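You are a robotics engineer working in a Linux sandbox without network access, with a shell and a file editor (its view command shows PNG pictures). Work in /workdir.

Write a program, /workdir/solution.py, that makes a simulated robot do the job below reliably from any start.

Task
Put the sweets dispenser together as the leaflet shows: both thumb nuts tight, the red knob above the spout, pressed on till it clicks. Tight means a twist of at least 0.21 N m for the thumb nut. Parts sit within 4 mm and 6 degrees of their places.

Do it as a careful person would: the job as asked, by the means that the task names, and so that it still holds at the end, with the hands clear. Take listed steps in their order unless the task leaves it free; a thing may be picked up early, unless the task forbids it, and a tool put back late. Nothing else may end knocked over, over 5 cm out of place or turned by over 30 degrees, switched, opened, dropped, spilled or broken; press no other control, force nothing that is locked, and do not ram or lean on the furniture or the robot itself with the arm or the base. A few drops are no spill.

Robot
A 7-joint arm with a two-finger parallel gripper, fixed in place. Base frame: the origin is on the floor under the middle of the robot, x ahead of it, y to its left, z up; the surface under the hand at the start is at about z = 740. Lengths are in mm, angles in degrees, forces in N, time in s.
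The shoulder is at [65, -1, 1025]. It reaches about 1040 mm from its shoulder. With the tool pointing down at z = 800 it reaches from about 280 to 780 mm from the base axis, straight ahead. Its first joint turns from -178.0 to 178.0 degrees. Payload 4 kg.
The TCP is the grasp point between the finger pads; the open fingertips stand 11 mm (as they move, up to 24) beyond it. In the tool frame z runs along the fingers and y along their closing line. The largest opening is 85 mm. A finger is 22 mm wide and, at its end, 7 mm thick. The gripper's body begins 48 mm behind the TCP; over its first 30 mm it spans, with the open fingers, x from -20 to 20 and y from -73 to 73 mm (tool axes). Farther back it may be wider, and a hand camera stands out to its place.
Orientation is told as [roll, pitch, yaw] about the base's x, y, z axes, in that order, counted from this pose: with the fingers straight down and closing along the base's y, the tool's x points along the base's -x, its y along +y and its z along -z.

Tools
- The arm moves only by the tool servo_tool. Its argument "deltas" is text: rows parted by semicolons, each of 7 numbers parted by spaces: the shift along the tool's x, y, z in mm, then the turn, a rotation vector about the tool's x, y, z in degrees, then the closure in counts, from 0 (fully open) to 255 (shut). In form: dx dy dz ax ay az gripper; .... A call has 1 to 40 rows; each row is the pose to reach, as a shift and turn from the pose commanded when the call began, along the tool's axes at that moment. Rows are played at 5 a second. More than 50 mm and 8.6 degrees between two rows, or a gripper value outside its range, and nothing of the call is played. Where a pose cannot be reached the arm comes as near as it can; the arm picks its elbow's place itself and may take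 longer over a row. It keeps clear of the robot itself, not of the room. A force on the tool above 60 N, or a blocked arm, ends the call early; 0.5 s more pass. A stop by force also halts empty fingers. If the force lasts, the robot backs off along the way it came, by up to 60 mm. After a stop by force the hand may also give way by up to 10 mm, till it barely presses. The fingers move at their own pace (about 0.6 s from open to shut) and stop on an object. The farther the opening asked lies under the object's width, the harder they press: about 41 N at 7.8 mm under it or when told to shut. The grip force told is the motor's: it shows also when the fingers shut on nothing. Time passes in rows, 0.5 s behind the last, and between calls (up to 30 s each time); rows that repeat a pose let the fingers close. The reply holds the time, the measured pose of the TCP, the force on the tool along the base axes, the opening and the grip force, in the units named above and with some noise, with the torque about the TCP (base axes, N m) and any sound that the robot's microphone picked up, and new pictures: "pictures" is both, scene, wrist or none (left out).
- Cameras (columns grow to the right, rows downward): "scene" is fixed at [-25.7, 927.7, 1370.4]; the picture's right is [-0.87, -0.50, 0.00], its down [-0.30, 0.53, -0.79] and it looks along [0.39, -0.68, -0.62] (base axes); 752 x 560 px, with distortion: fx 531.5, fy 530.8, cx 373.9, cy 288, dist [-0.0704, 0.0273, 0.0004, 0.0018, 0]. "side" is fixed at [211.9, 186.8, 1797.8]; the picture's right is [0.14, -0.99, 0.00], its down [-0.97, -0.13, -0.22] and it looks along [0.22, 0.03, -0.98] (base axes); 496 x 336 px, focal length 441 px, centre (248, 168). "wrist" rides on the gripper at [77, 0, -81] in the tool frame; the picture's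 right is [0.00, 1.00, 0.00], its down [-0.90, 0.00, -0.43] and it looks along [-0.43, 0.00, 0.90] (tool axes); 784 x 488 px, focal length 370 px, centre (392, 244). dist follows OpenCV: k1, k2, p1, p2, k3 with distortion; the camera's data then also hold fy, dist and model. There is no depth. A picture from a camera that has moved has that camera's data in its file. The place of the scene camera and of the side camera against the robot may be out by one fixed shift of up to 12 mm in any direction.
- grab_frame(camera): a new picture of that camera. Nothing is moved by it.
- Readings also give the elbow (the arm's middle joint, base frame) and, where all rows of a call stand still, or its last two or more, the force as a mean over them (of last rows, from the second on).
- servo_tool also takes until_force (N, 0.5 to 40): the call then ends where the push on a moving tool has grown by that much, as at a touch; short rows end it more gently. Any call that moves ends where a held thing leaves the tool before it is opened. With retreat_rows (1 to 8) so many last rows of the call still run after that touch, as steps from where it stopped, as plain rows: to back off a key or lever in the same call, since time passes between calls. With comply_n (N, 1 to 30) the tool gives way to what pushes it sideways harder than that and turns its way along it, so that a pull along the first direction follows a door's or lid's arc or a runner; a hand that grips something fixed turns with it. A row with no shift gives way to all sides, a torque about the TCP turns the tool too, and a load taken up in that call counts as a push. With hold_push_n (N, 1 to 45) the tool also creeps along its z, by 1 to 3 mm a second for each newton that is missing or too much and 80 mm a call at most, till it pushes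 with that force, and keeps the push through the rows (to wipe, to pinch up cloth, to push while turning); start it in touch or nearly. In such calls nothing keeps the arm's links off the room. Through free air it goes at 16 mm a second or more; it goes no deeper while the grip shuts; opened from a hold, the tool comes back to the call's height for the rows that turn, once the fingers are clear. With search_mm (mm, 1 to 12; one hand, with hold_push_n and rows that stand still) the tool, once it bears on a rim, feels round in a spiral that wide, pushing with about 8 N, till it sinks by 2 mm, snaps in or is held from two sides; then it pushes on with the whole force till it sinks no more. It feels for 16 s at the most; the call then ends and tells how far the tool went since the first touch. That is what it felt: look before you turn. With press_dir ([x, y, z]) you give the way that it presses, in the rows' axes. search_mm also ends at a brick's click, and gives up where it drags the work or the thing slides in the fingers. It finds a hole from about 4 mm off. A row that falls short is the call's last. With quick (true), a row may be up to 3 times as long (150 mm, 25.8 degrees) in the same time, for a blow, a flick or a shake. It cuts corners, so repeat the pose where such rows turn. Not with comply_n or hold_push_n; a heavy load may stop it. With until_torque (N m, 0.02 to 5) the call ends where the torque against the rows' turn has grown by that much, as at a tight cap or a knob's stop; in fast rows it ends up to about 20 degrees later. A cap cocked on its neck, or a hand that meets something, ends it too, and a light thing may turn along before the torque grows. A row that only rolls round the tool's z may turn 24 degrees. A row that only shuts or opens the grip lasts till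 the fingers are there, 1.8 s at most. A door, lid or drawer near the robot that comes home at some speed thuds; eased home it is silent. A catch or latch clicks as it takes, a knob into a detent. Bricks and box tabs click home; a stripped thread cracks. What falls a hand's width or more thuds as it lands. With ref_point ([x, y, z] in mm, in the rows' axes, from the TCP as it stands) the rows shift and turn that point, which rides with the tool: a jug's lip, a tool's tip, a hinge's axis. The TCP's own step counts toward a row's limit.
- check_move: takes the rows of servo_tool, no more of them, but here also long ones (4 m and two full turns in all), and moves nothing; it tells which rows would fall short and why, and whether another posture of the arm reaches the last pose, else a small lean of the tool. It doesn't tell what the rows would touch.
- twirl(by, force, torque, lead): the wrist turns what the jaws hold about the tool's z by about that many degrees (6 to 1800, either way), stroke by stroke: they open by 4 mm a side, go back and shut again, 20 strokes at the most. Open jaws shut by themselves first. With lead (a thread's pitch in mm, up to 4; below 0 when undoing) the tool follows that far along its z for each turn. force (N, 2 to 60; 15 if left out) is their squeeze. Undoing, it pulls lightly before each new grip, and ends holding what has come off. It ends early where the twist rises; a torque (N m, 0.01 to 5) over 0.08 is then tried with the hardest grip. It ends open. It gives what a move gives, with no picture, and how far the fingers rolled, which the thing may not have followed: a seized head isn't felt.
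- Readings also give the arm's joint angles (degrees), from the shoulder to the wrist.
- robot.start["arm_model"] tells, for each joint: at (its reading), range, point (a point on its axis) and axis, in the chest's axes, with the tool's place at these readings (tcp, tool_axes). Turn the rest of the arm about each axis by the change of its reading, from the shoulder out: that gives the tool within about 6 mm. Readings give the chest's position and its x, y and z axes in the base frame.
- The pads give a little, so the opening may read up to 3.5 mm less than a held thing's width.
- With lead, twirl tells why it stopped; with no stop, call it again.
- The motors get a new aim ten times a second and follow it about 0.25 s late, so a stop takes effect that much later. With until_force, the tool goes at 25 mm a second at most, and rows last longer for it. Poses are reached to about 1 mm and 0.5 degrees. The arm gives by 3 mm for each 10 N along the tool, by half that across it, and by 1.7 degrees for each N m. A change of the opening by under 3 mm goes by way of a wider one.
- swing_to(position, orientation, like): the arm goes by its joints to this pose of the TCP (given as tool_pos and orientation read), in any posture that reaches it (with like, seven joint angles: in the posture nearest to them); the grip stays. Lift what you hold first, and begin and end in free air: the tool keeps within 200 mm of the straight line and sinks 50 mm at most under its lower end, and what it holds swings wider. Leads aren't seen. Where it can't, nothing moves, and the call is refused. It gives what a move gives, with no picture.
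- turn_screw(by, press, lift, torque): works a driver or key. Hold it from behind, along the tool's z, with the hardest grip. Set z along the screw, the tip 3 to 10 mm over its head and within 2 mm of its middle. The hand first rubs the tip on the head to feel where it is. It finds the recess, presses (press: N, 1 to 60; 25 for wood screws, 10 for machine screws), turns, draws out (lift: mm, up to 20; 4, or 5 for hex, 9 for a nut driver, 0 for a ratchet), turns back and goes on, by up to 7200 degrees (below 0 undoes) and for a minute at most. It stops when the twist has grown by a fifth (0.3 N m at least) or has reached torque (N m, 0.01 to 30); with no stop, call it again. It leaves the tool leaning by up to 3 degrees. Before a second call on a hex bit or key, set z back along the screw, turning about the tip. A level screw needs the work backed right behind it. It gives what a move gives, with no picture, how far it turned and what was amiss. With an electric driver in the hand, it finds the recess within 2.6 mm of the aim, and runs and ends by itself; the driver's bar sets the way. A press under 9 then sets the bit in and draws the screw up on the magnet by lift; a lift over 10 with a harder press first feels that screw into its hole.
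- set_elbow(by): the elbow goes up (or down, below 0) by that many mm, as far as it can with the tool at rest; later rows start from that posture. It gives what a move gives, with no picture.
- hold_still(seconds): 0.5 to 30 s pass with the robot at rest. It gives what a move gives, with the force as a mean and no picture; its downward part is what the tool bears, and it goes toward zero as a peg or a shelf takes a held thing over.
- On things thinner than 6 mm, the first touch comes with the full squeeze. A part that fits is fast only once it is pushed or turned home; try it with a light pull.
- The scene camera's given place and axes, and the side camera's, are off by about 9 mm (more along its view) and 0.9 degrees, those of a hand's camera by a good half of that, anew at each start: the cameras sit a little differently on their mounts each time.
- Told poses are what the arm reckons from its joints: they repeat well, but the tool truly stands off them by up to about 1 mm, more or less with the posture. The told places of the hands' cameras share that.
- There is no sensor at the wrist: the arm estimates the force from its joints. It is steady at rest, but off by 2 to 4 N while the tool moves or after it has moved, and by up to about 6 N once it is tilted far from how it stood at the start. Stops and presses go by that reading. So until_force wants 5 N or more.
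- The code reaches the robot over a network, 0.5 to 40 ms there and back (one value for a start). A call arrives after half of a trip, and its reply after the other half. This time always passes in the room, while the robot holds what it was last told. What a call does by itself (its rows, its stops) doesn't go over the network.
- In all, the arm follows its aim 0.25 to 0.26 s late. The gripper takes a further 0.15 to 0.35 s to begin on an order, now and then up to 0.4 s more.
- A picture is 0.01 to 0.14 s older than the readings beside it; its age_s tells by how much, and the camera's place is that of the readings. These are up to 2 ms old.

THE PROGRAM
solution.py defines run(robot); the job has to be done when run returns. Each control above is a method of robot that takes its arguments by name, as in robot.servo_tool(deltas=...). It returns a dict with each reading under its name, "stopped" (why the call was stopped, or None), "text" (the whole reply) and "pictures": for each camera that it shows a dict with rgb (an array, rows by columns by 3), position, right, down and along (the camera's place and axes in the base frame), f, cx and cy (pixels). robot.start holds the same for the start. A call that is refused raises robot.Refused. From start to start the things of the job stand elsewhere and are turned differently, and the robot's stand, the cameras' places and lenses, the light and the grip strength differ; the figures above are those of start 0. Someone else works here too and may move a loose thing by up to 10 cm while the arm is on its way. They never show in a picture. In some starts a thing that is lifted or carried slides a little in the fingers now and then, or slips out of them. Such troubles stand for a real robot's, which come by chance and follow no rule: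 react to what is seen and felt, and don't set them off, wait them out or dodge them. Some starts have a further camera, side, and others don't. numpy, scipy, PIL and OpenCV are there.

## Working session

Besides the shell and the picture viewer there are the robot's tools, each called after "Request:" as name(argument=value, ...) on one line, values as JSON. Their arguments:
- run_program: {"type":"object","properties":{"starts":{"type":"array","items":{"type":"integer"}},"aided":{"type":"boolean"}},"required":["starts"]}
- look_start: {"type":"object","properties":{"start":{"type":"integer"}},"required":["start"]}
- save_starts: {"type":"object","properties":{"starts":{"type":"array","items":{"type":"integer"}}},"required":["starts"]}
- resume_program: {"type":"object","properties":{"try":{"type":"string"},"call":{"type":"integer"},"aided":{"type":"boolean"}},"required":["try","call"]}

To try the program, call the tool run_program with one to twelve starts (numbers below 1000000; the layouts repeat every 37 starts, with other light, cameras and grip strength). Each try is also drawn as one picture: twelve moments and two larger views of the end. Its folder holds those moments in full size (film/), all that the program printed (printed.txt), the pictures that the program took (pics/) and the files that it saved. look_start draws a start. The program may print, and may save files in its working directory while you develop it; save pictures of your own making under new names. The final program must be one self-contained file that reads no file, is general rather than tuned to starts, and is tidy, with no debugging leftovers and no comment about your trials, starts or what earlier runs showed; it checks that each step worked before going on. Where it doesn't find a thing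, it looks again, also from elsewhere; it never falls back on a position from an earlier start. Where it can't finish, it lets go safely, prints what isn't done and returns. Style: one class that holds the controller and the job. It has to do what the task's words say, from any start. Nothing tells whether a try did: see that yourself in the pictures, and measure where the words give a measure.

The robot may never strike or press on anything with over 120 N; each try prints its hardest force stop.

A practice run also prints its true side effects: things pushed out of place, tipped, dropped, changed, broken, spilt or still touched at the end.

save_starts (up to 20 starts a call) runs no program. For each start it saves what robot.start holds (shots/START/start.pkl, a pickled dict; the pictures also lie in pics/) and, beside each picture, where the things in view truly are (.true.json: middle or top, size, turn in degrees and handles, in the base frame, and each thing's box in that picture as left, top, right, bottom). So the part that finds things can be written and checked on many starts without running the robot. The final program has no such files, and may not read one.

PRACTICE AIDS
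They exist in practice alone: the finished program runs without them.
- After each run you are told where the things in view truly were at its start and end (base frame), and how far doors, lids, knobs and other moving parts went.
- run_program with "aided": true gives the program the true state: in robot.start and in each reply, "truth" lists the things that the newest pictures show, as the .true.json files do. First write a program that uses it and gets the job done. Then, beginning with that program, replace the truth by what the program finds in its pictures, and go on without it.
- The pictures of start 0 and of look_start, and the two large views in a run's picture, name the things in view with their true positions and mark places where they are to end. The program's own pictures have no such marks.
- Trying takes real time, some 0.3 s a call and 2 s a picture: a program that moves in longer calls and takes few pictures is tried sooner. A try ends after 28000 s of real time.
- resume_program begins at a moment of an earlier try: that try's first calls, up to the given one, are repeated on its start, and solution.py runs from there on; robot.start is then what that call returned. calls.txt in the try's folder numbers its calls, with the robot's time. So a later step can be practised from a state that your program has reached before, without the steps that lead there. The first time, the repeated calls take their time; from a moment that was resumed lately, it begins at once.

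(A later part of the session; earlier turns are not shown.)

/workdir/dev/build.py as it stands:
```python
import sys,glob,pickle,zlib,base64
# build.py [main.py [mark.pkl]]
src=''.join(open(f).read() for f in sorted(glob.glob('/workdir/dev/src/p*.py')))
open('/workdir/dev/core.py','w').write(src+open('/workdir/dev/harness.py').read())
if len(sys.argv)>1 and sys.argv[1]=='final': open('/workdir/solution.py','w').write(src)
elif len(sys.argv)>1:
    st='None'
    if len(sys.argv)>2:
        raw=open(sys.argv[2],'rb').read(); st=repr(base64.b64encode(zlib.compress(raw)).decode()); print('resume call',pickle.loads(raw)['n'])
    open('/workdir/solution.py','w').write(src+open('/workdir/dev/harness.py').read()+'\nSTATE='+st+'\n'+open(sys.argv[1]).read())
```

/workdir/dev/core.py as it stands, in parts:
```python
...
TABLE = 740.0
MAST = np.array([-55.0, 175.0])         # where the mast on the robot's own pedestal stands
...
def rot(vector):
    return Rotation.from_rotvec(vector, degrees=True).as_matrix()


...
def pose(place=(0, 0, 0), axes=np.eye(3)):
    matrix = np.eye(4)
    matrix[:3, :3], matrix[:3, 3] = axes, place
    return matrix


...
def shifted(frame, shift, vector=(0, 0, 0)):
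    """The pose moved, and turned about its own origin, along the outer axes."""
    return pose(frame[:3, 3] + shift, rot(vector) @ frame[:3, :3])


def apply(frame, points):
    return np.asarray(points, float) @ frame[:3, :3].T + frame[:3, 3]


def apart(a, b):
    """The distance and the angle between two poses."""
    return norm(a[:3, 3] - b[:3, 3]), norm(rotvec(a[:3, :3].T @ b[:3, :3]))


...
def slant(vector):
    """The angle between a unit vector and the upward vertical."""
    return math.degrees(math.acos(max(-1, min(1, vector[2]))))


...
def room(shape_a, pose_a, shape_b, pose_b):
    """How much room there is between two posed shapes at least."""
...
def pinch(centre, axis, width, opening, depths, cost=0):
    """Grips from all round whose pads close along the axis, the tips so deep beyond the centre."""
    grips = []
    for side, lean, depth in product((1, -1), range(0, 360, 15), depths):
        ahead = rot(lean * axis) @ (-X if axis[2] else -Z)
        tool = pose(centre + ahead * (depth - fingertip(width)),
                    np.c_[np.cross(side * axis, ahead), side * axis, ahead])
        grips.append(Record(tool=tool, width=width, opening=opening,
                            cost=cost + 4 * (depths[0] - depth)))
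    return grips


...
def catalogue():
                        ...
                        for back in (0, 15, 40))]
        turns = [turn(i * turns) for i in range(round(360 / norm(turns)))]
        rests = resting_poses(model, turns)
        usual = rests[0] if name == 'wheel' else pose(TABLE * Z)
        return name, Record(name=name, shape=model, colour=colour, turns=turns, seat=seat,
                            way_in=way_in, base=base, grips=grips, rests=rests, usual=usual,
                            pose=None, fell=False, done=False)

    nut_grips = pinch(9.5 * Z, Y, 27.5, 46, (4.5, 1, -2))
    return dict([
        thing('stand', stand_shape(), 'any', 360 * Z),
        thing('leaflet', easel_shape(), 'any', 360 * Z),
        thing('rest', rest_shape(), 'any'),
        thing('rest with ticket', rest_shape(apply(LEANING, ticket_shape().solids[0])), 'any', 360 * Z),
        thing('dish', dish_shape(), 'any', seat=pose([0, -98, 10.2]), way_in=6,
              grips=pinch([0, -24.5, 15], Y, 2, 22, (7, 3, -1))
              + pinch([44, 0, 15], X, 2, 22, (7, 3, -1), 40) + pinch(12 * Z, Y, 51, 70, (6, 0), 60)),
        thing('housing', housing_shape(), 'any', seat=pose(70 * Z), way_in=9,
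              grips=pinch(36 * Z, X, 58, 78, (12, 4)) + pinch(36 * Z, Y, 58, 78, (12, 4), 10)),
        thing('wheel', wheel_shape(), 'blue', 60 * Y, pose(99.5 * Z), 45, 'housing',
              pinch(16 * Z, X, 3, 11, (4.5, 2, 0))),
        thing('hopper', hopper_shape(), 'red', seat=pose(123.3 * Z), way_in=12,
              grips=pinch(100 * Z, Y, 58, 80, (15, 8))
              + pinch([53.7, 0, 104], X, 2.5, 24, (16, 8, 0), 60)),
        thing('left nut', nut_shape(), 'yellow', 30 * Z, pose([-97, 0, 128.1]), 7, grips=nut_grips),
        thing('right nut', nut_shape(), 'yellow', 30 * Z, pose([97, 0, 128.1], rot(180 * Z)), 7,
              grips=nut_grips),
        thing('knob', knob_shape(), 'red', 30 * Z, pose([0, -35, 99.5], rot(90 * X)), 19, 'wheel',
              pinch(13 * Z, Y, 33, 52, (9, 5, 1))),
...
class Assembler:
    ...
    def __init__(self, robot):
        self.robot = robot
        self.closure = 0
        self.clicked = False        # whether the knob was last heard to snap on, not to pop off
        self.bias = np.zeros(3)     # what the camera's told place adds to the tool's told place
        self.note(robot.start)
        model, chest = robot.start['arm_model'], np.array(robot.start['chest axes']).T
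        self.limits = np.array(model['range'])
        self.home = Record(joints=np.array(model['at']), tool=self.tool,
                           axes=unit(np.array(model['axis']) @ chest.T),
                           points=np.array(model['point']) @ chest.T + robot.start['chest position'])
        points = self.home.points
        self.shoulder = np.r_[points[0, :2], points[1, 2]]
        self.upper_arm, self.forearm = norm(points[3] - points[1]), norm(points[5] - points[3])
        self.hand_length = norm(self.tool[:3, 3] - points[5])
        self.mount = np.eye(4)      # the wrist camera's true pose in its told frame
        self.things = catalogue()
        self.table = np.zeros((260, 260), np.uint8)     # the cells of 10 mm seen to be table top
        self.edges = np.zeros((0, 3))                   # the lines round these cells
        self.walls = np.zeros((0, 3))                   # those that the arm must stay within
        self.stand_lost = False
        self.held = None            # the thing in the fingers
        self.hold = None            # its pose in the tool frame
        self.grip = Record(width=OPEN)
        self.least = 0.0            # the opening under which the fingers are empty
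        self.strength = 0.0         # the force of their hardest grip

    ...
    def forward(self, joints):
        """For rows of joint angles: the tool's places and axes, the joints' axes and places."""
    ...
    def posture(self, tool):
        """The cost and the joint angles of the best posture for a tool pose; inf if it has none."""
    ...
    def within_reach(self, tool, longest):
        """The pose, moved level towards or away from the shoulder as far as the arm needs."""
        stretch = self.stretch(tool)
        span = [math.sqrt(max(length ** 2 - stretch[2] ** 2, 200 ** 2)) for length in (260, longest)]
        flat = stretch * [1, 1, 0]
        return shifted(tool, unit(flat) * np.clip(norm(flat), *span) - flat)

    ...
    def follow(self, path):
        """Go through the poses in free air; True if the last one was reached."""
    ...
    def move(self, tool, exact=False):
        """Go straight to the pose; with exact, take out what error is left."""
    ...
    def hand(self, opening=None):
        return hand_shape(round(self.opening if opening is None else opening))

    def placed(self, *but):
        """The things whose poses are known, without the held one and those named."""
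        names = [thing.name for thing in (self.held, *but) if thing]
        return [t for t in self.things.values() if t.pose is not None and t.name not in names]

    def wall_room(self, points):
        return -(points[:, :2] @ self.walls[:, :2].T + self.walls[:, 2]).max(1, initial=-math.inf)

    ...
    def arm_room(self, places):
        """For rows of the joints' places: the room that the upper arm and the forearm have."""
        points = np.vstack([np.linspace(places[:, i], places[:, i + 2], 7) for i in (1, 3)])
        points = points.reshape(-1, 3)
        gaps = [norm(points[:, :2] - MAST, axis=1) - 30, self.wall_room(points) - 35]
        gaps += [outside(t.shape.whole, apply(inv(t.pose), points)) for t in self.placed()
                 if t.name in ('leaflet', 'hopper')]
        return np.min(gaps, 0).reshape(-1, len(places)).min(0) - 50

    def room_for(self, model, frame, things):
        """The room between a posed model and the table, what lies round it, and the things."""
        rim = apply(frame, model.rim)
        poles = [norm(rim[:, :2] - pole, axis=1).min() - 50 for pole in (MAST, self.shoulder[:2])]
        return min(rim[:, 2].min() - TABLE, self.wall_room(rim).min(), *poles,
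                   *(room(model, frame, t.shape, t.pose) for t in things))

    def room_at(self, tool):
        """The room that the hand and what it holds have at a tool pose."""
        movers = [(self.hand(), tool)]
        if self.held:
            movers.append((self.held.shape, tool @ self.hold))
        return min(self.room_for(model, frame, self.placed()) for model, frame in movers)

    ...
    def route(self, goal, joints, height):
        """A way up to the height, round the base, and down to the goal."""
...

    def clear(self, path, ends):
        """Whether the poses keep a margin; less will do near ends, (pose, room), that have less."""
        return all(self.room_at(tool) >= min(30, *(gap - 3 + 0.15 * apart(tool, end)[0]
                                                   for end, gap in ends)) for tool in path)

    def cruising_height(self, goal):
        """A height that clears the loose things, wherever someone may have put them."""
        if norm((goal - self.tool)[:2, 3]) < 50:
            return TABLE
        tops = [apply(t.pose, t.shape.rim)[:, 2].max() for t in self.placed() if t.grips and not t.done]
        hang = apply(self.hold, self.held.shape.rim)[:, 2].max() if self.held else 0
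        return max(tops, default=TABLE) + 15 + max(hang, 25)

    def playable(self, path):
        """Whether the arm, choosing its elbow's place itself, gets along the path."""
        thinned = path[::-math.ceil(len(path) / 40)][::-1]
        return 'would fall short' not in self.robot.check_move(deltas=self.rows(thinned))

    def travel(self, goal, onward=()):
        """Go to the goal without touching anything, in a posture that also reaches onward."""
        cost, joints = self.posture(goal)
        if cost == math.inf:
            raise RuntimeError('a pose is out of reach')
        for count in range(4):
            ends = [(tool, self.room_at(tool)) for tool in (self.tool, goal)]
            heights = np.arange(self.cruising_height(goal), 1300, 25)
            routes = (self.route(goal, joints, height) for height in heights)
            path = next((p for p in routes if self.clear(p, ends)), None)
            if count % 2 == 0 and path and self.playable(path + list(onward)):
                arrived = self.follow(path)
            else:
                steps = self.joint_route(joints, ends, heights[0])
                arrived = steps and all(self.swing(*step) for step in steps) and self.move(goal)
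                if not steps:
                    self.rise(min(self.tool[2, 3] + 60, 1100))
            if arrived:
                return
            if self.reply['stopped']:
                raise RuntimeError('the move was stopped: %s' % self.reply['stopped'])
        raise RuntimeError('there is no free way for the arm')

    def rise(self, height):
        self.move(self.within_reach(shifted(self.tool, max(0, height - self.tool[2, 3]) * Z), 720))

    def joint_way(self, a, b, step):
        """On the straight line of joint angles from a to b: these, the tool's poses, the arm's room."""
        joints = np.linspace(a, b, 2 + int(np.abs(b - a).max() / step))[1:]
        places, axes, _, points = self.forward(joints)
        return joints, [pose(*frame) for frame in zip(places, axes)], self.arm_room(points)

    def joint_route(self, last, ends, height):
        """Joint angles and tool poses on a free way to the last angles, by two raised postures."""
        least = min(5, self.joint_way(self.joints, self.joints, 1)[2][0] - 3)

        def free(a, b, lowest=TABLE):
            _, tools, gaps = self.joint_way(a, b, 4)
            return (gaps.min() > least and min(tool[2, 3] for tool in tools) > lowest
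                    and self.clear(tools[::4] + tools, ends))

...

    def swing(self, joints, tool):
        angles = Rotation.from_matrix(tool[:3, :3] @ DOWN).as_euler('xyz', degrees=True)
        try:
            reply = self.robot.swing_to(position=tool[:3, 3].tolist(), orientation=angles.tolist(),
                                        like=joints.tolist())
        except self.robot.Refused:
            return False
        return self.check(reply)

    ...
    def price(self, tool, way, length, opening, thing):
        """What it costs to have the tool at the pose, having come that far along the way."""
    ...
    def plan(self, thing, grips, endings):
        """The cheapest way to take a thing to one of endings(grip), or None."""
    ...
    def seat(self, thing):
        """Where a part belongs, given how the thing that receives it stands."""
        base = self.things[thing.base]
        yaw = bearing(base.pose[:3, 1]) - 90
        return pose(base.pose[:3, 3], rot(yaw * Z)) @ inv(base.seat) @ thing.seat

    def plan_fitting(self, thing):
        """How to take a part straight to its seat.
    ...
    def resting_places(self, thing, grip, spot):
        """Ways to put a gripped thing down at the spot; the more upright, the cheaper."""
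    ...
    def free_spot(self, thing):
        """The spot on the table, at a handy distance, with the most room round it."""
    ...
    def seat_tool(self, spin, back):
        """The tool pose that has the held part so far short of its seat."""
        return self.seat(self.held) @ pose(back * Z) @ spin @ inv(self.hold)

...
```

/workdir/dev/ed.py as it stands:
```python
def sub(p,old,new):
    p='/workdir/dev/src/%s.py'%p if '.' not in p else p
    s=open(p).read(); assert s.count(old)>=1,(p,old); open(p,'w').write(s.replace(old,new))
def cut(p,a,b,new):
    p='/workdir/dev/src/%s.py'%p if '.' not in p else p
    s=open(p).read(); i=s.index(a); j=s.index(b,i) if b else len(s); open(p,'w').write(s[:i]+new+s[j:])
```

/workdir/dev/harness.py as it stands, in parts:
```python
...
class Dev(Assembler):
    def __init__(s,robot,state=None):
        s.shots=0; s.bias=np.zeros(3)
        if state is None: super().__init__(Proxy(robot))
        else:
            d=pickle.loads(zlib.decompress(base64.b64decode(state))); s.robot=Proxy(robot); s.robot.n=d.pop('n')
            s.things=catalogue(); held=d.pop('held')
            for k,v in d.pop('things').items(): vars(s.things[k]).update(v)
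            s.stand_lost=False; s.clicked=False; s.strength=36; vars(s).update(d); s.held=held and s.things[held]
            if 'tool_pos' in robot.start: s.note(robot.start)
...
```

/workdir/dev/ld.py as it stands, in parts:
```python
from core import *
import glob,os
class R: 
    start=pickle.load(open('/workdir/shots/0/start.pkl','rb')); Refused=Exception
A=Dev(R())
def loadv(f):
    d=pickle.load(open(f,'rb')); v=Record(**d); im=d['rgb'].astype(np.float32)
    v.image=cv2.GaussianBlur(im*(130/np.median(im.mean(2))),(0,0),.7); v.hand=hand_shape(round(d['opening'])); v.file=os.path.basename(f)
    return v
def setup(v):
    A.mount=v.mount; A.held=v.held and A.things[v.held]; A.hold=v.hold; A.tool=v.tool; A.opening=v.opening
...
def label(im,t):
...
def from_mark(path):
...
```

```bash
cd /workdir && ls runs/043_start14 | head -80; grep -n "wheel" runs/043_start14/log.txt | head -20
```

```text
calls.txt
film
film.png
log.txt
mark_dish38.pkl
mark_housing78.pkl
mark_wheel115.pkl
mark_wheel123.pkl
mark_wheel131.pkl
mark_wheel139.pkl
mark_wheel147.pkl
mark_wheel155.pkl
mark_wheel163.pkl
mark_wheel171.pkl
mark_wheel179.pkl
mark_wheel187.pkl
pics
printed.txt
solution.py
v001_over.jpg
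v001_over.pkl
v002_over.jpg
v002_over.pkl
v003_over.jpg
v003_over.pkl
v004_over.jpg
v004_over.pkl
v005_over.jpg
v005_over.pkl
v006_over.jpg
v006_over.pkl
v007_over.jpg
v007_over.pkl
v008_over.jpg
v008_over.pkl
v009_over.jpg
v009_over.pkl
v010_over.jpg
v010_over.pkl
v011_over.jpg
v011_over.pkl
v012_over.jpg
v012_over.pkl
v013_over.jpg
v013_over.pkl
v014_over.jpg
v014_over.pkl
v015_place_again_dish.jpg
v015_place_again_dish.pkl
v016_place_again_dish.jpg
v016_place_again_dish.pkl
v017_place_again_dish.jpg
v017_place_again_dish.pkl
v018_inspect_dish.jpg
v018_inspect_dish.pkl
v019_inspect_dish.jpg
v019_inspect_dish.pkl
v020_follow_stand_stand.jpg
v020_follow_stand_stand.pkl
v021_follow_stand_stand.jpg
v021_follow_stand_stand.pkl
v022_confirm_dish.jpg
v022_confirm_dish.pkl
v023_over.jpg
v023_over.pkl
v024_over.jpg
v024_over.pkl
v025_place_again_housing.jpg
v025_place_again_housing.pkl
v026_place_again_housing.jpg
v026_place_again_housing.pkl
v027_place_again_housing.jpg
v027_place_again_housing.pkl
v028_inspect_housing.jpg
v028_inspect_housing.pkl
v029_inspect_housing.jpg
v029_inspect_housing.pkl
v030_follow_stand_stand.jpg
v030_follow_stand_stand.pkl
v031_follow_stand_stand.jpg
8:  find wheel v[11, 6, 12] 1.22 at [265. 637. 759.] up [ 1. -0.  0.] yaw -60 err [-0.  0. -0.] tyaw -59.0 tilt 90
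43:== mark wheel115 call 115 t 165.5 cpu 32
44:  find wheel v[33, 34] 1.29 at [265. 637. 759.] up [ 1.  0. -0.] yaw -60 err [-0.  0. -0.] tyaw -59.0 tilt 90
45:  plan wheel None cpu 0
46:  plan wheel None cpu 0
47:Setback: the wheel cannot be gripped where it lies.
49:== mark wheel123 call 123 t 175.1 cpu 34
50:  find wheel v[35, 36] 1.25 at [265. 637. 759.] up [ 1.  0. -0.] yaw -60 err [-0.  0. -0.] tyaw -59.0 tilt 90
51:  plan wheel None cpu 0
52:  plan wheel None cpu 0
53:Setback: the wheel cannot be gripped where it lies.
55:== mark wheel131 call 131 t 184.8 cpu 37
56:  find wheel v[37, 38] 1.28 at [265. 637. 759.] up [ 1.  0. -0.] yaw -60 err [-0.  0. -0.] tyaw -59.0 tilt 90
57:  plan wheel None cpu 0
58:  plan wheel None cpu 0
59:Setback: the wheel cannot be gripped where it lies.
61:== mark wheel139 call 139 t 194.0 cpu 39
62:  find wheel v[39, 40] 1.30 at [265. 637. 759.] up [ 1.  0. -0.] yaw -60 err [-0.  0. -0.] tyaw -59.0 tilt 90
63:  plan wheel None cpu 0
64:  plan wheel None cpu 0
```

View /workdir/runs/043_start14/v033_over.jpg

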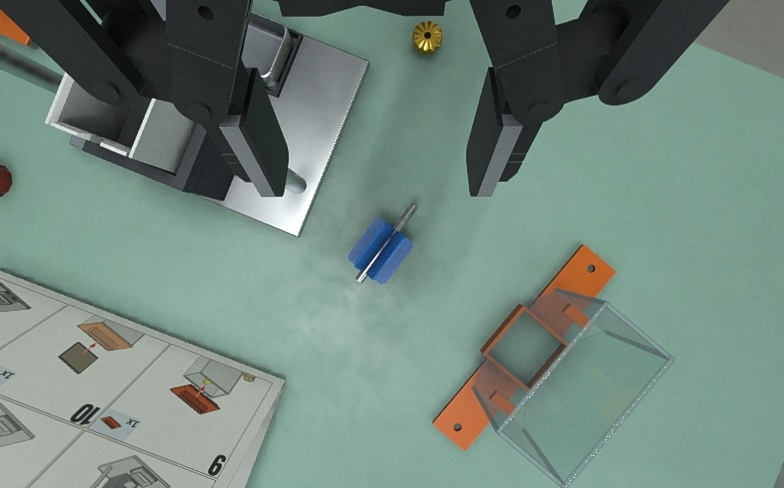

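```bash
cd /workdir/dev && cat > t17.py <<'E'
from ld import *
B=from_mark('/workdir/runs/043_start14/mark_wheel123.pkl')
k=B.things['wheel']; print((inv(B.things['stand'].pose)@k.pose).round(2)); print(B.walls, len(k.grips))
for g in k.grips:
    out=[]
    for sp in k.turns:
        t=k.pose@sp@g.tool
        if t[2,2]>-.3: continue
        c=B.price(t,t[:3,2],60,g.opening,k)
        h=B.hand(g.opening)
        out.append('%.0f'%c if c<1e9 else '(tbl %.1f post %.0f wall %.0f %s)'%(B.room_for(h,t,[]),B.posture(t)[0],B.wall_room(apply(t, h.rim - 110 * Z)).min(),min((room(h,t,o.shape,o.pose).round(0),o.name[:3]) for o in B.placed(k))))
    if out: print(g.cost,round(slant(-g.tool[:3,2])),' '.join(out))
E
OMP_NUM_THREADS=1 python3 t17.py | cut -c1-260
```

```text
[[  -0.      0.25   -0.97 -190.36]
 [   0.      0.97    0.25   26.89]
 [   1.     -0.     -0.     19.31]
 [   0.      0.      0.      1.  ]]
[[   -0.76570486     0.64319209  -623.89632383]
 [   -0.16896382     0.98562225  -956.05358717]
 [    0.70160425     0.71256682 -1021.27269077]
 [    0.31622777     0.9486833  -1087.8235151 ]
 [    0.71537618    -0.69873952  -549.17599246]] 14
0.0 0 (tbl 22.3 post inf wall 90 (np.float64(13.0), 'hop')) (tbl 22.3 post 13 wall 299 (np.float64(-17.0), 'sta'))
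10.0 0 (tbl 24.4 post inf wall 89 (np.float64(14.0), 'hop')) (tbl 24.4 post 13 wall 299 (np.float64(-18.0), 'sta'))
18.0 0 (tbl 26.2 post inf wall 88 (np.float64(13.0), 'hop')) (tbl 26.2 post 13 wall 299 (np.float64(-19.0), 'sta'))
10.0 15 (tbl 22.1 post inf wall 106 (np.float64(15.0), 'hop')) (tbl 22.1 post 21 wall 357 (np.float64(-7.0), 'sta'))
18.0 15 (tbl 23.7 post inf wall 105 (np.float64(15.0), 'hop')) (tbl 23.7 post 21 wall 358 (np.float64(-7.0), 'sta'))
10.0 15 (tbl 22.1 post inf wall 55 (np.float64(19.0), 'hop')) (tbl 22.1 post 11 wall 242 (np.float64(-4.0), 'sta'))
18.0 15 (tbl 23.7 post inf wall 54 (np.float64(18.0), 'hop')) (tbl 23.7 post 11 wall 241 (np.float64(-4.0), 'sta'))
0.0 0 (tbl 22.3 post inf wall 90 (np.float64(17.0), 'hop')) (tbl 22.3 post 41 wall 339 (np.float64(-17.0), 'sta'))
10.0 0 (tbl 24.4 post inf wall 89 (np.float64(15.0), 'hop')) (tbl 24.4 post 41 wall 339 (np.float64(-18.0), 'sta'))
18.0 0 (tbl 26.2 post inf wall 88 (np.float64(16.0), 'hop')) (tbl 26.2 post 41 wall 339 (np.float64(-19.0), 'sta'))
10.0 15 (tbl 22.1 post inf wall 106 (np.float64(18.0), 'hop')) (tbl 22.1 post 31 wall 395 (np.float64(-7.0), 'sta'))
18.0 15 (tbl 23.7 post inf wall 105 (np.float64(17.0), 'hop')) (tbl 23.7 post 32 wall 396 (np.float64(-7.0), 'sta'))
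10.0 15 (tbl 22.1 post inf wall 55 (np.float64(15.0), 'hop')) (tbl 22.1 post 43 wall 267 (np.float64(-4.0), 'sta'))
18.0 15 (tbl 23.7 post inf wall 54 (np.float64(14.0), 'hop')) (tbl 23.7 post 43 wall 267 (np.float64(-4.0), 'sta'))
```

```bash
cd /workdir/dev && cp -r src src_ctx6 && cat ed.py && python3 - <<'E'
from ed import *
sub('p1b',"ahead = rot(lean * axis) @ (-X if axis[2] else -Z)","ahead = rot(lean * axis) @ (-Z if axis[1] else np.cross(Y, axis))")
sub('p1b',"""              pinch(16 * Z, X, 3, 11, (4.5, 2, 0))),""","""              pinch(16 * Z, X, 3, 11, (4.5, 2, 0)) + pinch(-43 * Y, aslant, 8, 28, (7, 4), 70)
              + pinch(0 * Z, aslant, 42, 60, (8, 4), 70)),""")
sub('p1b',"""    nut_grips = pinch(9.5 * Z, Y, 27.5, 46, (4.5, 1, -2))
""","""    nut_grips, aslant = pinch(9.5 * Z, Y, 27.5, 46, (4.5, 1, -2)), rot(30 * Y) @ X
""")
E
python3 build.py && cat > t17.py <<'E'
from ld import *
B=from_mark('/workdir/runs/043_start14/mark_wheel123.pkl')
k=B.things['wheel']; print(len(k.grips))
p=B.plan_fitting(k); print(p and (p.cost,p.grip.width,slant(-(p.start@p.grip.tool)[:3,2]),slant(-(p.goal@p.grip.tool)[:3,2])))
spot=B.free_spot(k); p=B.plan(k,k.grips,lambda g:B.resting_places(k,g,spot)); print(p and (p.cost,p.grip.width,slant(-(p.start@p.grip.tool)[:3,2]),slant(-(p.goal@p.grip.tool)[:3,2])))
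E
OMP_NUM_THREADS=1 python3 t17.py; cat ../runs/043_start24/log.txt | tail -40 | cut -c1-200
```

```text
def sub(p,old,new):
    p='/workdir/dev/src/%s.py'%p if '.' not in p else p
    s=open(p).read(); assert s.count(old)>=1,(p,old); open(p,'w').write(s.replace(old,new))
def cut(p,a,b,new):
    p='/workdir/dev/src/%s.py'%p if '.' not in p else p
    s=open(p).read(); i=s.index(a); j=s.index(b,i) if b else len(s); open(p,'w').write(s[:i]+new+s[j:])
182
(np.float64(124.61072909462999), 8, 0.0, 29.999999999999993)
(np.float64(74.48217616656358), 8, 0.0, 0.0)
  at t 1462.8 call 579 tool [ 236.  410. 1343.] open 33.2
   [581 check: row 10, 11, 12, 13, 14, 15 (row 10: the arm would meet the robot's body; short by 20.0 mm and 10.0 degrees; another posture of the arm reaches the last pose)]
   [583 out of reach]
   [584 check: row 10, 11, 12, 13, 14, 15 (row 10: the arm would meet the robot's body; short by 20.0 mm and 10.0 degrees; another posture of the arm reaches the last pose)]
   [586 out of reach]
   [587 check: row 10, 11, 12, 13, 14, 15 (row 10: the arm would meet the robot's body; short by 20.0 mm and 10.0 degrees; another posture of the arm reaches the last pose)]
   [589 out of reach]
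   [590 check: row 10, 11, 12, 13, 14, 15 (row 10: the arm would meet the robot's body; short by 20.0 mm and 10.0 degrees; another posture of the arm reaches the last pose)]
   [592 out of reach]
Setback: there is no free way for the arm.
  at t 1467.7 call 592 tool [ 236.  409. 1343.] open 33.2
   [594 check: row 10, 11, 12, 13, 14, 15 (row 10: the arm would meet the robot's body; short by 20.0 mm and 10.0 degrees; another posture of the arm reaches the last pose)]
   [596 out of reach]
   [597 check: row 10, 11, 12, 13, 14, 15 (row 10: the arm would meet the robot's body; short by 20.0 mm and 10.0 degrees; another posture of the arm reaches the last pose)]
   [599 out of reach]
   [600 check: row 10, 11, 12, 13, 14, 15 (row 10: the arm would meet the robot's body; short by 20.0 mm and 10.0 degrees; another posture of the arm reaches the last pose)]
   [602 out of reach]
   [603 check: row 10, 11, 12, 13, 14, 15 (row 10: the arm would meet the robot's body; short by 20.0 mm and 10.0 degrees; another posture of the arm reaches the last pose)]
   [605 out of reach]
Setback: there is no free way for the arm.
  at t 1472.6 call 605 tool [ 236.  410. 1343.] open 33.2
   [607 check: row 10, 11, 12, 13, 14, 15 (row 10: the arm would meet the robot's body; short by 20.0 mm and 10.0 degrees; another posture of the arm reaches the last pose)]
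   [609 out of reach]
   [610 check: row 10, 11, 12, 13, 14, 15 (row 10: the arm would meet the robot's body; short by 20.0 mm and 10.0 degrees; another posture of the arm reaches the last pose)]
   [612 out of reach]
   [613 check: row 10, 11, 12, 13, 14, 15 (row 10: the arm would meet the robot's body; short by 20.0 mm and 10.0 degrees; another posture of the arm reaches the last pose)]
   [615 out of reach]
   [616 check: row 10, 11, 12, 13, 14, 15 (row 10: the arm would meet the robot's body; short by 20.0 mm and 10.0 degrees; another posture of the arm reaches the last pose)]
   [618 out of reach]
Setback: there is no free way for the arm.
Stopped, as the knob does not get into its place. Not in place: knob, baffle, lid, ticket.
  at t 1477.5 call 618 tool [ 236.  410. 1343.] open 33.2
   [620 check: row 10, 11, 12, 13, 14, 15 (row 10: the arm would meet the robot's body; short by 20.0 mm and 10.0 degrees; another posture of the arm reaches the last pose)]
   [622 out of reach]
   [623 check: row 10, 11, 12, 13, 14, 15 (row 10: the arm would meet the robot's body; short by 20.0 mm and 10.0 degrees; another posture of the arm reaches the last pose)]
   [625 out of reach]
   [626 check: row 10, 11, 12, 13, 14, 15 (row 10: the arm would meet the robot's body; short by 20.0 mm and 10.0 degrees; another posture of the arm reaches the last pose)]
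   [628 out of reach]
   [629 check: row 10, 11, 12, 13, 14, 15 (row 10: the arm would meet the robot's body; short by 20.0 mm and 10.0 degrees; another posture of the arm reaches the last pose)]
   [631 out of reach]
```

```bash
cd /workdir/dev && ls ../runs/043_start24/mark_knob* ../runs/043_start26/mark_knob* ../runs/043_start8/mark_knob* | tr '\n' ' '; cat > t18.py <<'E'
from ld import *
for f in sys.argv[1:]:
    B=from_mark('/workdir/runs/'+f+'.pkl'); k=B.things['knob']
    t=time.time(); p=B.plan_fitting(k)
    if p is None: print(f,'no plan'); continue
    tool=p.start@p.grip.tool; hover=tool@pose(-110*Z); c,j=B.posture(hover)
    print(f,'cost %.0f'%p.cost,'now',B.joints.round(0),'hover',j.round(0),'%.0f'%c)
    B.opening=p.grip.opening
    ends=[(x,B.room_at(x)) for x in (B.tool,hover)]; h=B.cruising_height(hover)
    t=time.time(); st=B.joint_route(j,ends,h); print('  to hover',len(st),'%.1fs'%(time.time()-t))
    B.held=k; B.hold=inv(p.grip.tool); B.opening=33; B.tool=shifted(tool,30*Z); B.joints=B.posture(B.tool)[1]
    spin=inv(B.seat(k))@p.goal; goal=B.seat_tool(spin,k.way_in+30); c,j=B.posture(goal); print('  goal',j.round(0),'%.0f'%c)
    ends=[(x,B.room_at(x)) for x in (B.tool,goal)]; h=B.cruising_height(goal)
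    t=time.time(); st=B.joint_route(j,ends,h); print('  to seat',len(st),'%.1fs'%(time.time()-t),[x[1][:3,3].round(0).tolist() for x in st])
    t=time.time(); path=next((p for p in (B.route(goal,j,hh) for hh in np.arange(h,1300,25)) if B.clear(p,ends)),None); print('  cart',path and len(path),'%.1fs'%(time.time()-t))
E
OMP_NUM_THREADS=1 python3 t18.py 043_start24/mark_knob460 043_start26/mark_knob401 043_start26/mark_knob444 043_start8/mark_knob431
```

```text
../runs/043_start24/mark_knob460.pkl ../runs/043_start26/mark_knob401.pkl ../runs/043_start26/mark_knob444.pkl ../runs/043_start26/mark_knob487.pkl ../runs/043_start26/mark_knob571.pkl ../runs/043_start26/mark_knob654.pkl ../runs/043_start8/mark_knob334.pkl ../runs/043_start8/mark_knob431.pkl ../runs/043_start8/mark_knob442.pkl ../runs/043_start8/mark_knob453.pkl 043_start24/mark_knob460 cost 174 now [ 58.  34.  11.  76.  -6.  70. -92.] hover [  41.   72.   -0.   36.   33.  103. -132.] 29
  to hover 2 0.5s
  goal [ 78.  45. -29. 126.  93.  71.  56.] 60
  to seat 0 1.0s []
  cart 57 1.2s
043_start26/mark_knob401 cost 187 now [ 53.  34.  11.  77.  -7.  70. -86.] hover [-11.  54.   0. 109. 135. -72. -14.] 48
  to hover 5 0.5s
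  goal [  68.   22.   -0.  133.  -71.  -12. -129.] 46
  to seat 0 1.3s []
  cart 44 0.5s
043_start26/mark_knob444 cost 195 now [ 165.   78.   63.  123.   19.   -1. -113.] hover [ 41.  53.   0. 114. 101. -62. -15.] 48
  to hover 0 0.4s
  goal [  68.   22.   -0.  133.  -71.  -12. -129.] 46
  to seat 0 0.3s []
  cart 49 0.9s
043_start8/mark_knob431 cost 183 now [-60.  86. -62. 137.  -3. -32.  96.] hover [ 64.  52.   0. 136. -74. -62. -10.] 49
  to hover 0 0.7s
  goal [ 74.  31.   0. 132.  90.  38.  75.] 45
  to seat 0 0.3s []
  cart 47 0.9s
```

```bash
cd /workdir/dev && cat > t18b.py <<'E'
from ld import *
for f in sys.argv[1:]:
    B=from_mark('/workdir/runs/'+f+'.pkl'); k=B.things['knob']
    p=B.plan_fitting(k); tool=p.start@p.grip.tool
    B.held=k; B.hold=inv(p.grip.tool); B.opening=33; B.tool=shifted(tool,30*Z); B.joints=B.posture(B.tool)[1]
    spin=inv(B.seat(k))@p.goal; goal=B.seat_tool(spin,k.way_in+30); c,j=B.posture(goal); print(f,'from',B.joints.round(0),' goal',j.round(0),'%.0f'%c)
    ends=[(x,B.room_at(x)) for x in (B.tool,goal)]; print([e[1] for e in ends])
    for jj,nm in((B.joints,'from'),(j,'to')):
        for sh,el in product((8,16,28,45),(0,12,25,45)):
            _,tools,gaps=B.joint_way(jj,jj-[0,sh,0,el,0,0,0],4)
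            print(' ',nm,sh,el,'arm %.0f'%gaps.min(),'room %.0f'%min(B.room_at(t) for t in tools),B.clear(tools,ends),tools[-1][:3,3].round(0))
E
OMP_NUM_THREADS=1 python3 t18b.py 043_start24/mark_knob460 043_start8/mark_knob431
```

```text
043_start24/mark_knob460 from [  36.   67.   -0.   56.   35.   88. -137.]  goal [ 78.  45. -29. 126.  93.  71.  56.] 60
[np.float64(30.199996851667038), np.float64(24.066517924479626)]
  from 8 0 arm 128 room 54 True [611. 178. 871.]
  from 8 12 arm 135 room 54 True [670. 221. 918.]
  from 8 25 arm 127 room 49 True [723. 259. 985.]
  from 8 45 arm 123 room 45 True [ 777.  298. 1113.]
  from 16 0 arm 134 room 59 True [624. 188. 949.]
  from 16 12 arm 135 room 56 True [ 677.  226. 1006.]
  from 16 25 arm 135 room 54 True [ 722.  258. 1082.]
  from 16 45 arm 130 room 51 True [ 762.  286. 1217.]
  from 28 0 arm 135 room 60 True [ 627.  190. 1069.]
  from 28 12 arm 135 room 60 True [ 669.  220. 1138.]
  from 28 25 arm 135 room 59 True [ 700.  242. 1224.]
  from 28 45 arm 135 room 53 True [ 716.  254. 1366.]
  from 45 0 arm 135 room 61 True [ 596.  168. 1234.]
  from 45 12 arm 135 room 61 True [ 620.  185. 1315.]
  from 45 25 arm 135 room 58 True [ 630.  192. 1408.]
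  from 45 45 arm 135 room 59 True [ 611.  178. 1550.]
  to 8 0 arm 74 room 25 False [239. 436. 914.]
  to 8 12 arm 73 room -2 False [235. 513. 954.]
  to 8 25 arm 73 room -3 False [ 237.  586. 1013.]
  to 8 45 arm 73 room -3 False [ 255.  668. 1130.]
  to 16 0 arm 57 room 20 False [241. 447. 979.]
  to 16 12 arm 68 room -8 False [ 235.  517. 1029.]
  to 16 25 arm 73 room -7 False [ 236.  581. 1098.]
  to 16 45 arm 73 room -6 False [ 251.  647. 1225.]
  to 28 0 arm 21 room 11 False [ 241.  446. 1079.]
  to 28 12 arm 28 room 1 False [ 233.  505. 1142.]
  to 28 25 arm 33 room -7 False [ 230.  554. 1222.]
  to 28 45 arm 38 room -6 False [ 239.  592. 1360.]
  to 45 0 arm -25 room -40 False [ 234.  410. 1215.]
  to 45 12 arm -22 room -22 False [ 222.  449. 1291.]
  to 45 25 arm -24 room -5 False [ 214.  473. 1382.]
  to 45 45 arm -24 room -4 False [ 215.  470. 1526.]
043_start8/mark_knob431 from [ 47.  56.   0. 130. -59. -63.  -6.]  goal [ 74.  31.   0. 132.  90.  38.  75.] 45
[np.float64(31.455284037106367), np.float64(25.00592975084706)]
  from 8 0 arm 123 room 24 False [557. 183. 858.]
  from 8 12 arm 61 room 8 False [619. 248. 901.]
  from 8 25 arm 1 room -27 False [677. 309. 968.]
  from 8 45 arm -11 room -36 False [ 742.  379. 1103.]
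  from 16 0 arm 124 room 24 False [570. 196. 925.]
  from 16 12 arm 62 room 13 False [627. 256. 981.]
  from 16 25 arm 30 room -2 False [ 678.  310. 1059.]
  from 16 45 arm 7 room -21 False [ 730.  365. 1206.]
  from 28 0 arm 124 room 24 False [ 576.  203. 1030.]
  from 28 12 arm 81 room 21 False [ 624.  254. 1101.]
  from 28 25 arm 49 room 11 False [ 663.  295. 1193.]
  from 28 45 arm 26 room -4 False [ 693.  326. 1353.]
  from 45 0 arm 125 room 24 False [ 560.  186. 1177.]
  from 45 12 arm 97 room 24 False [ 592.  219. 1265.]
  from 45 25 arm 72 room 20 False [ 610.  239. 1370.]
  from 45 45 arm 46 room 10 False [ 607.  235. 1535.]
  to 8 0 arm 83 room 19 False [352. 333. 908.]
  to 8 12 arm 83 room -4 False [379. 429. 968.]
  to 8 25 arm 83 room -9 False [ 403.  517. 1055.]
  to 8 45 arm 83 room -14 False [ 429.  610. 1222.]
  to 16 0 arm 82 room 19 False [355. 345. 964.]
  to 16 12 arm 82 room -7 False [ 379.  432. 1038.]
  to 16 25 arm 83 room -13 False [ 401.  507. 1136.]
  to 16 45 arm 83 room -11 False [ 420.  577. 1316.]
  to 28 0 arm 80 room 14 False [ 356.  348. 1051.]
  to 28 12 arm 81 room -11 False [ 376.  419. 1142.]
  to 28 25 arm 81 room -3 False [ 391.  473. 1255.]
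  to 28 45 arm 81 room -12 False [ 400.  505. 1445.]
  to 45 0 arm 78 room 15 False [ 349.  323. 1171.]
  to 45 12 arm 79 room -2 False [ 361.  365. 1279.]
  to 45 25 arm 79 room -3 False [ 366.  385. 1404.]
  to 45 45 arm 79 room -11 False [ 360.  362. 1596.]
```

```bash
cd /workdir/dev && python3 - <<'E'
from ed import *
cut('p3',"    def travel(self","    def swing(self",'''    def travel(self, goal, onward=()):
        """Go to the goal without touching anything, in a posture that also reaches onward."""
        cost, joints = self.posture(goal)
        if cost == math.inf:
            raise RuntimeError('a pose is out of reach')
        for count in range(4):
            ends = [(tool, self.room_at(tool)) for tool in (self.tool, goal)]
            heights = np.arange(self.cruising_height(goal), 1300, 25)
            routes = (self.route(goal, joints, height) for height in heights)
            path = count % 2 == 0 and next((p for p in routes if self.clear(p, ends)), None)
            if path and self.playable(path + list(onward)):
                arrived = self.follow(path)
            else:
                corners = self.joint_route(joints, heights[0])
                arrived = corners and all(self.swing(c) for c in corners) and self.move(goal)
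            if arrived:
                return
            if self.reply['stopped']:
                raise RuntimeError('the move was stopped: %s' % self.reply['stopped'])
        raise RuntimeError('there is no free way for the arm')

    def rise(self, height):
        self.move(self.within_reach(shifted(self.tool, max(0, height - self.tool[2, 3]) * Z), 720))

    def survey_postures(self, joints):
        """For rows of joint angles: the tool's poses, and the room that the arm has."""
        places, axes, _, points = self.forward(np.array(joints))
        return [pose(*frame) for frame in zip(places, axes)], self.arm_room(points)

    def joint_route(self, last, height):
        """Joint angles along a free way to the last ones, found by growing two random trees."""
        tools, gaps = self.survey_postures([self.joints, last])
        ends, least = [(tool, self.room_at(tool)) for tool in tools], min(10, gaps.min() - 3)

        def advance(a, b):
            """The farthest angles on the straight line from a to b that can be reached freely."""
            line = np.linspace(a, b, 2 + int(norm(b - a) / 2.5))[1:]
            for joints, tool, gap in zip(line, *self.survey_postures(line)):
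                low = tool[2, 3] < height and all(norm((tool - end)[:2, 3]) > 80 for end in tools)
                if low or gap < least or not self.clear([tool], ends, 22):
                    break
                a = joints
            return a

        trees = [[self.joints]], [[last]]       # each holds the ways from its root
        for count in range(300):
            aim = self.joints + self.chance.random() * (last - self.joints)
            aim = np.clip(aim + self.chance.normal(0, 35, 7), *(self.limits + [8, -8]).T)
            for tree in trees[::(-1) ** count]:
                way = min(tree, key=lambda way: norm(way[-1] - aim))
                aim = advance(way[-1], aim)
                tree.append(way + [aim])
            if np.allclose(trees[0][-1][-1], trees[1][-1][-1]):
                way = trees[0][-1] + trees[1][-1][-2::-1]
                for i in range(len(way) - 2, 0, -1):
                    if np.allclose(advance(way[i - 1], way[i + 1]), way[i + 1]):
                        del way[i]
                return [joints for a, b in zip(way, way[1:])
                        for joints in np.linspace(a, b, 2 + int(norm(b - a) / 50))[1:]]
        return []

''')
cut('p3',"    def swing(self","        angles = Rot",'''    def swing(self, joints):
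        tool = self.survey_postures([joints])[0][0]
''')
sub('p3','''    def clear(self, path, ends):
        """Whether the poses keep a margin; less will do near ends, (pose, room), that have less."""
        return all(self.room_at(tool) >= min(30, *(gap - 3 + 0.15 * apart(tool, end)[0]
                                                   for end, gap in ends)) for tool in path)''',
'''    def clear(self, path, ends, margin=30):
        """Whether the poses keep the margin; less will do near ends, (pose, room), that have less."""
        return all(self.room_at(tool) >= min(margin, *(gap - 3 + 0.15 * apart(tool, end)[0]
                                                       for end, gap in ends)) for tool in path)''')
sub('p3',"""        gaps = [norm(points[:, :2] - MAST, axis=1) - 30, self.wall_room(points) - 35]
""","""        gaps = [norm(points[:, :2] - MAST, axis=1) - 30, self.wall_room(points) - 35,
                points[:, 2] - TABLE - 40]
""")
sub('p3',"if t.name in ('leaflet', 'hopper')]","if t.name in ('leaflet', 'stand', 'hopper')]")
sub('p3',"""        self.closure = 0
""","""        self.chance = np.random.default_rng(0)
        self.closure = 0
""")
sub('harness.py',"s.stand_lost=False;","s.stand_lost=False; s.chance=np.random.default_rng(0);")
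E
python3 build.py && cat > t18.py <<'E'
from ld import *
for f in sys.argv[1:]:
    B=from_mark('/workdir/runs/'+f+'.pkl'); k=B.things['knob']
    t=time.time(); p=B.plan_fitting(k)
    if p is None: print(f,'no plan'); continue
    tool=p.start@p.grip.tool; hover=tool@pose(-110*Z); c,j=B.posture(hover)
    print(f,'cost %.0f'%p.cost,'now',B.joints.round(0),'hover',j.round(0),'%.0f'%c)
    B.opening=p.grip.opening
    h=B.cruising_height(hover)
    for _ in range(3): t=time.time(); st=B.joint_route(j,h); print('  to hover',len(st),'%.1fs'%(time.time()-t))
    B.held=k; B.hold=inv(p.grip.tool); B.opening=33; B.tool=shifted(tool,30*Z); B.joints=B.posture(B.tool)[1]
    spin=inv(B.seat(k))@p.goal; goal=B.seat_tool(spin,k.way_in+30); c,j=B.posture(goal); print('  goal',j.round(0),'%.0f'%c)
    h=B.cruising_height(goal)
    for _ in range(3): t=time.time(); st=B.joint_route(j,h); print('  to seat',len(st),'%.1fs'%(time.time()-t),st and [x[:3,3].round(0).astype(int).tolist() for x in B.survey_postures(st)[0]])
E
OMP_NUM_THREADS=1 python3 t18.py 043_start24/mark_knob460 043_start26/mark_knob401 043_start26/mark_knob444 043_start8/mark_knob431
```

```text
043_start24/mark_knob460 cost 174 now [ 58.  34.  11.  76.  -6.  70. -92.] hover [  41.   72.   -0.   36.   33.  103. -132.] 29
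  to hover 3 0.4s
  to hover 4 0.2s
  to hover 3 0.5s
  goal [ 78.  45. -29. 126.  93.  71.  56.] 60
  to seat 9 3.7s [[536, 121, 888], [483, 71, 973], [434, 15, 1046], [390, -44, 1103], [372, 194, 1065], [202, 375, 1025], [157, 418, 853], [209, 412, 852], [235, 416, 851]]
  to seat 11 2.9s [[627, 91, 1085], [531, 71, 1373], [626, 186, 1227], [539, 425, 1130], [260, 613, 1148], [-99, 604, 1240], [17, 576, 1024], [129, 510, 895], [208, 469, 849], [178, 472, 851], [235, 416, 851]]
  to seat 8 2.2s [[580, 90, 829], [392, 283, 1000], [158, 272, 1148], [222, 329, 1056], [262, 364, 951], [287, 373, 849], [137, 457, 959], [235, 416, 851]]
043_start26/mark_knob401 cost 187 now [ 53.  34.  11.  77.  -7.  70. -86.] hover [-11.  54.   0. 109. 135. -72. -14.] 48
  to hover 7 0.8s
  to hover 8 0.4s
  to hover 6 0.5s
  goal [  68.   22.   -0.  133.  -71.  -12. -129.] 46
  to seat 11 2.7s [[371, 188, 869], [442, 134, 986], [451, 136, 1157], [458, 143, 1178], [457, 119, 1157], [427, 105, 1088], [352, 135, 1007], [247, 212, 967], [151, 315, 1002], [224, 368, 936], [278, 377, 859]]
  to seat 12 3.7s [[220, 336, 1086], [221, 183, 1332], [197, 287, 1242], [300, 347, 1110], [505, 294, 1022], [453, 447, 1139], [397, 553, 1228], [336, 621, 1267], [239, 613, 1140], [158, 537, 1048], [76, 432, 992], [278, 377, 859]]
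  to seat 11 4.1s [[354, 299, 815], [363, 301, 815], [224, 334, 870], [105, 334, 940], [-46, 355, 938], [-198, 310, 954], [-137, 439, 900], [-28, 502, 881], [65, 498, 892], [96, 461, 910], [278, 377, 859]]
043_start26/mark_knob444 cost 195 now [ 165.   78.   63.  123.   19.   -1. -113.] hover [ 41.  53.   0. 114. 101. -62. -15.] 48
  to hover 0 5.0s
  to hover 0 3.9s
  to hover 0 5.0s
  goal [  68.   22.   -0.  133.  -71.  -12. -129.] 46
  to seat 7 3.5s [[95, 573, 807], [70, 575, 814], [30, 536, 812], [64, 536, 874], [71, 510, 924], [49, 478, 968], [278, 377, 859]]
  to seat 9 2.1s [[147, 581, 808], [125, 606, 815], [148, 568, 835], [171, 506, 887], [171, 415, 923], [113, 410, 898], [58, 405, 884], [12, 399, 879], [278, 377, 859]]
  to seat 8 4.5s [[86, 580, 1035], [8, 527, 1280], [205, 544, 1287], [385, 452, 1193], [436, 314, 1054], [382, 238, 958], [347, 320, 916], [278, 377, 859]]
043_start8/mark_knob431 cost 183 now [-60.  86. -62. 137.  -3. -32.  96.] hover [ 64.  52.   0. 136. -74. -62. -10.] 49
  to hover 11 1.9s
  to hover 8 3.9s
  to hover 11 3.8s
  goal [ 74.  31.   0. 132.  90.  38.  75.] 45
  to seat 7 3.0s [[566, 116, 799], [534, 211, 827], [445, 154, 874], [342, 11, 929], [352, 163, 901], [222, 342, 859], [346, 313, 853]]
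  to seat 8 0.7s [[592, 64, 1175], [370, -133, 1463], [468, 248, 1431], [279, 547, 1294], [34, 613, 1133], [-101, 577, 1037], [162, 491, 901], [346, 313, 853]]
  to seat 11 2.7s [[702, 151, 983], [773, 41, 1232], [714, -132, 1470], [686, 142, 1451], [527, 314, 1441], [492, 474, 1310], [349, 547, 1134], [186, 474, 978], [106, 292, 900], [235, 294, 868], [346, 313, 853]]
```

```bash
cd /workdir/dev && cat > t18c.py <<'E'
from ld import *
B=from_mark('/workdir/runs/043_start26/mark_knob444.pkl'); k=B.things['knob']
p=B.plan_fitting(k); tool=p.start@p.grip.tool; hover=tool@pose(-110*Z); c,j=B.posture(hover)
tools,gaps=B.survey_postures([B.joints,j]); print(gaps,[B.room_at(t) for t in tools],[t[:3,3].round(0) for t in tools],B.cruising_height(hover),B.tool[:3,3],B.opening)
print(B.forward(B.joints[None])[3].round(0))
print(B.walls)
E
OMP_NUM_THREADS=1 python3 t18c.py; grep -n -A12 "mark knob401" ../runs/043_start26/log.txt | cut -c1-220;  grep -n -B12 -A12 "mark knob444" ../runs/043_start26/log.txt | cut -c1-220
```

```text
[54.22670451 42.05250362] [np.float64(31.29407176402742), np.float64(21.01926240632156)] [array([ 47., 493., 792.]), array([176., 461., 819.])] 839.700002789728 [ 48.05147094 493.87915032 791.7341421 ] 41.1
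[[[  60.   -0.  896.]
  [  61.    5. 1025.]
  [-136.   65. 1068.]
  [-337.  115. 1106.]
  [-208.  239.  998.]
  [-142.  303.  946.]
  [ -39.  406.  863.]]]
[[    0.71232507     0.7018497   -993.79822206]
 [    0.70710678    -0.70710678  -544.47222151]
 [    0.02855977     0.99959209 -1021.01191688]
 [   -0.70710678     0.70710678  -685.89357775]]
97:== mark knob401 call 401 t 1263.8 cpu 45
98-  find knob v[71, 72] 1.33 at [304. 257. 752.] up [0. 0. 1.] yaw 9 err [ 1.  1. -0.] tyaw 161.0 tilt 0
99-  plan knob 174 (grip 32 w33, 59, 41) cpu 5
100-  v073 place_again knob 0.83 d [-1.  -0.4 -0. ] [0. 0. 0.] err [-0.1  0.4 -0.2] yaw -2.5 tilt 0
101-  v074 place_again knob 0.72 d [ 0.1  0.5 -0. ] [ 0. -0.  0.] err [-0.   0.9 -0.2] yaw -2.5 tilt 0
102-  v075 place_again knob 0.69 d [-0.1 -0.2  0. ] [-0. -0.  0.] err [-0.1  0.8 -0.2] yaw -2.5 tilt 0
103-   [428 check: row 16, 17 (row 16: joint 6, 7 at its end (1 is at the shoulder); short by 2.0 mm and 11.0 degrees; another posture of the arm reaches the last pose)]
104-   [430 check: row 28, 29, 30 (row 28: joint 6, 7 at its end (1 is at the shoulder); short by 2.0 mm and 17.0 degrees; another posture of the arm reaches the last pose)]
105-   [433 check: row 27, 28, 29 (row 27: joint 6, 7 at its end (1 is at the shoulder); short by 1.0 mm and 18.0 degrees; another posture of the arm reaches the last pose)]
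106-   [436 check: row 27, 28, 29 (row 27: joint 6, 7 at its end (1 is at the shoulder); short by 1.0 mm and 15.0 degrees; another posture of the arm reaches the last pose)]
107-Setback: there is no free way for the arm.
108-  at t 1309.4 call 438 tool [ 285.  263. 1114.] open 33.5
109-== mark knob444 call 444 t 1321.4 cpu 53
97-== mark knob401 call 401 t 1263.8 cpu 45
98-  find knob v[71, 72] 1.33 at [304. 257. 752.] up [0. 0. 1.] yaw 9 err [ 1.  1. -0.] tyaw 161.0 tilt 0
99-  plan knob 174 (grip 32 w33, 59, 41) cpu 5
100-  v073 place_again knob 0.83 d [-1.  -0.4 -0. ] [0. 0. 0.] err [-0.1  0.4 -0.2] yaw -2.5 tilt 0
101-  v074 place_again knob 0.72 d [ 0.1  0.5 -0. ] [ 0. -0.  0.] err [-0.   0.9 -0.2] yaw -2.5 tilt 0
102-  v075 place_again knob 0.69 d [-0.1 -0.2  0. ] [-0. -0.  0.] err [-0.1  0.8 -0.2] yaw -2.5 tilt 0
103-   [428 check: row 16, 17 (row 16: joint 6, 7 at its end (1 is at the shoulder); short by 2.0 mm and 11.0 degrees; another posture of the arm reaches the last pose)]
104-   [430 check: row 28, 29, 30 (row 28: joint 6, 7 at its end (1 is at the shoulder); short by 2.0 mm and 17.0 degrees; another posture of the arm reaches the last pose)]
105-   [433 check: row 27, 28, 29 (row 27: joint 6, 7 at its end (1 is at the shoulder); short by 1.0 mm and 18.0 degrees; another posture of the arm reaches the last pose)]
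106-   [436 check: row 27, 28, 29 (row 27: joint 6, 7 at its end (1 is at the shoulder); short by 1.0 mm and 15.0 degrees; another posture of the arm reaches the last pose)]
107-Setback: there is no free way for the arm.
108-  at t 1309.4 call 438 tool [ 285.  263. 1114.] open 33.5
109:== mark knob444 call 444 t 1321.4 cpu 53
110-  find knob v[76, 77] 1.35 at [ 96. 542. 752.] up [-0.  0.  1.] yaw 20 err [ 1.  1. -0.] tyaw -132.0 tilt 0
111-  plan knob 163 (grip 32 w33, 60, 41) cpu 4
112-  v078 place_again knob 0.80 d [-0.2 -0.5 -0. ] [-0.  0. -0.] err [ 1.   0.6 -0.2] yaw 2.4 tilt 0
113-  v079 place_again knob 0.71 d [-0.1 -0.4  0. ] [ 0. -0.  0.] err [ 0.8  0.2 -0.2] yaw 2.4 tilt 0
114-  v080 place_again knob 0.73 d [-0.   0.1  0. ] [ 0. -0. -0.] err [ 0.8  0.3 -0.2] yaw 2.4 tilt 0
115-   [469 check: row 32 (row 32: joint 4 at its end (1 is at the shoulder); short by 5.0 mm and 235.0 degrees; another posture of the arm reaches the last pose)]
116-   [470 swing]
117-   [473 check: row 30, 31, 32, 33, 34, 35, 36 (row 30: joint 4 at its end (1 is at the shoulder); short by 6.0 mm and 194.0 degrees; another posture of the arm reaches the las]
118-   [475 out of reach]
119-   [476 check: row 30, 31, 32, 33, 34, 35, 36 (row 30: joint 4 at its end (1 is at the shoulder); short by 6.0 mm and 194.0 degrees; another posture of the arm reaches the las]
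120-   [478 out of reach]
121-   [479 check: row 30, 31, 32, 33, 34, 35, 36 (row 30: joint 4 at its end (1 is at the shoulder); short by 6.0 mm and 194.0 degrees; another posture of the arm reaches the las]
```

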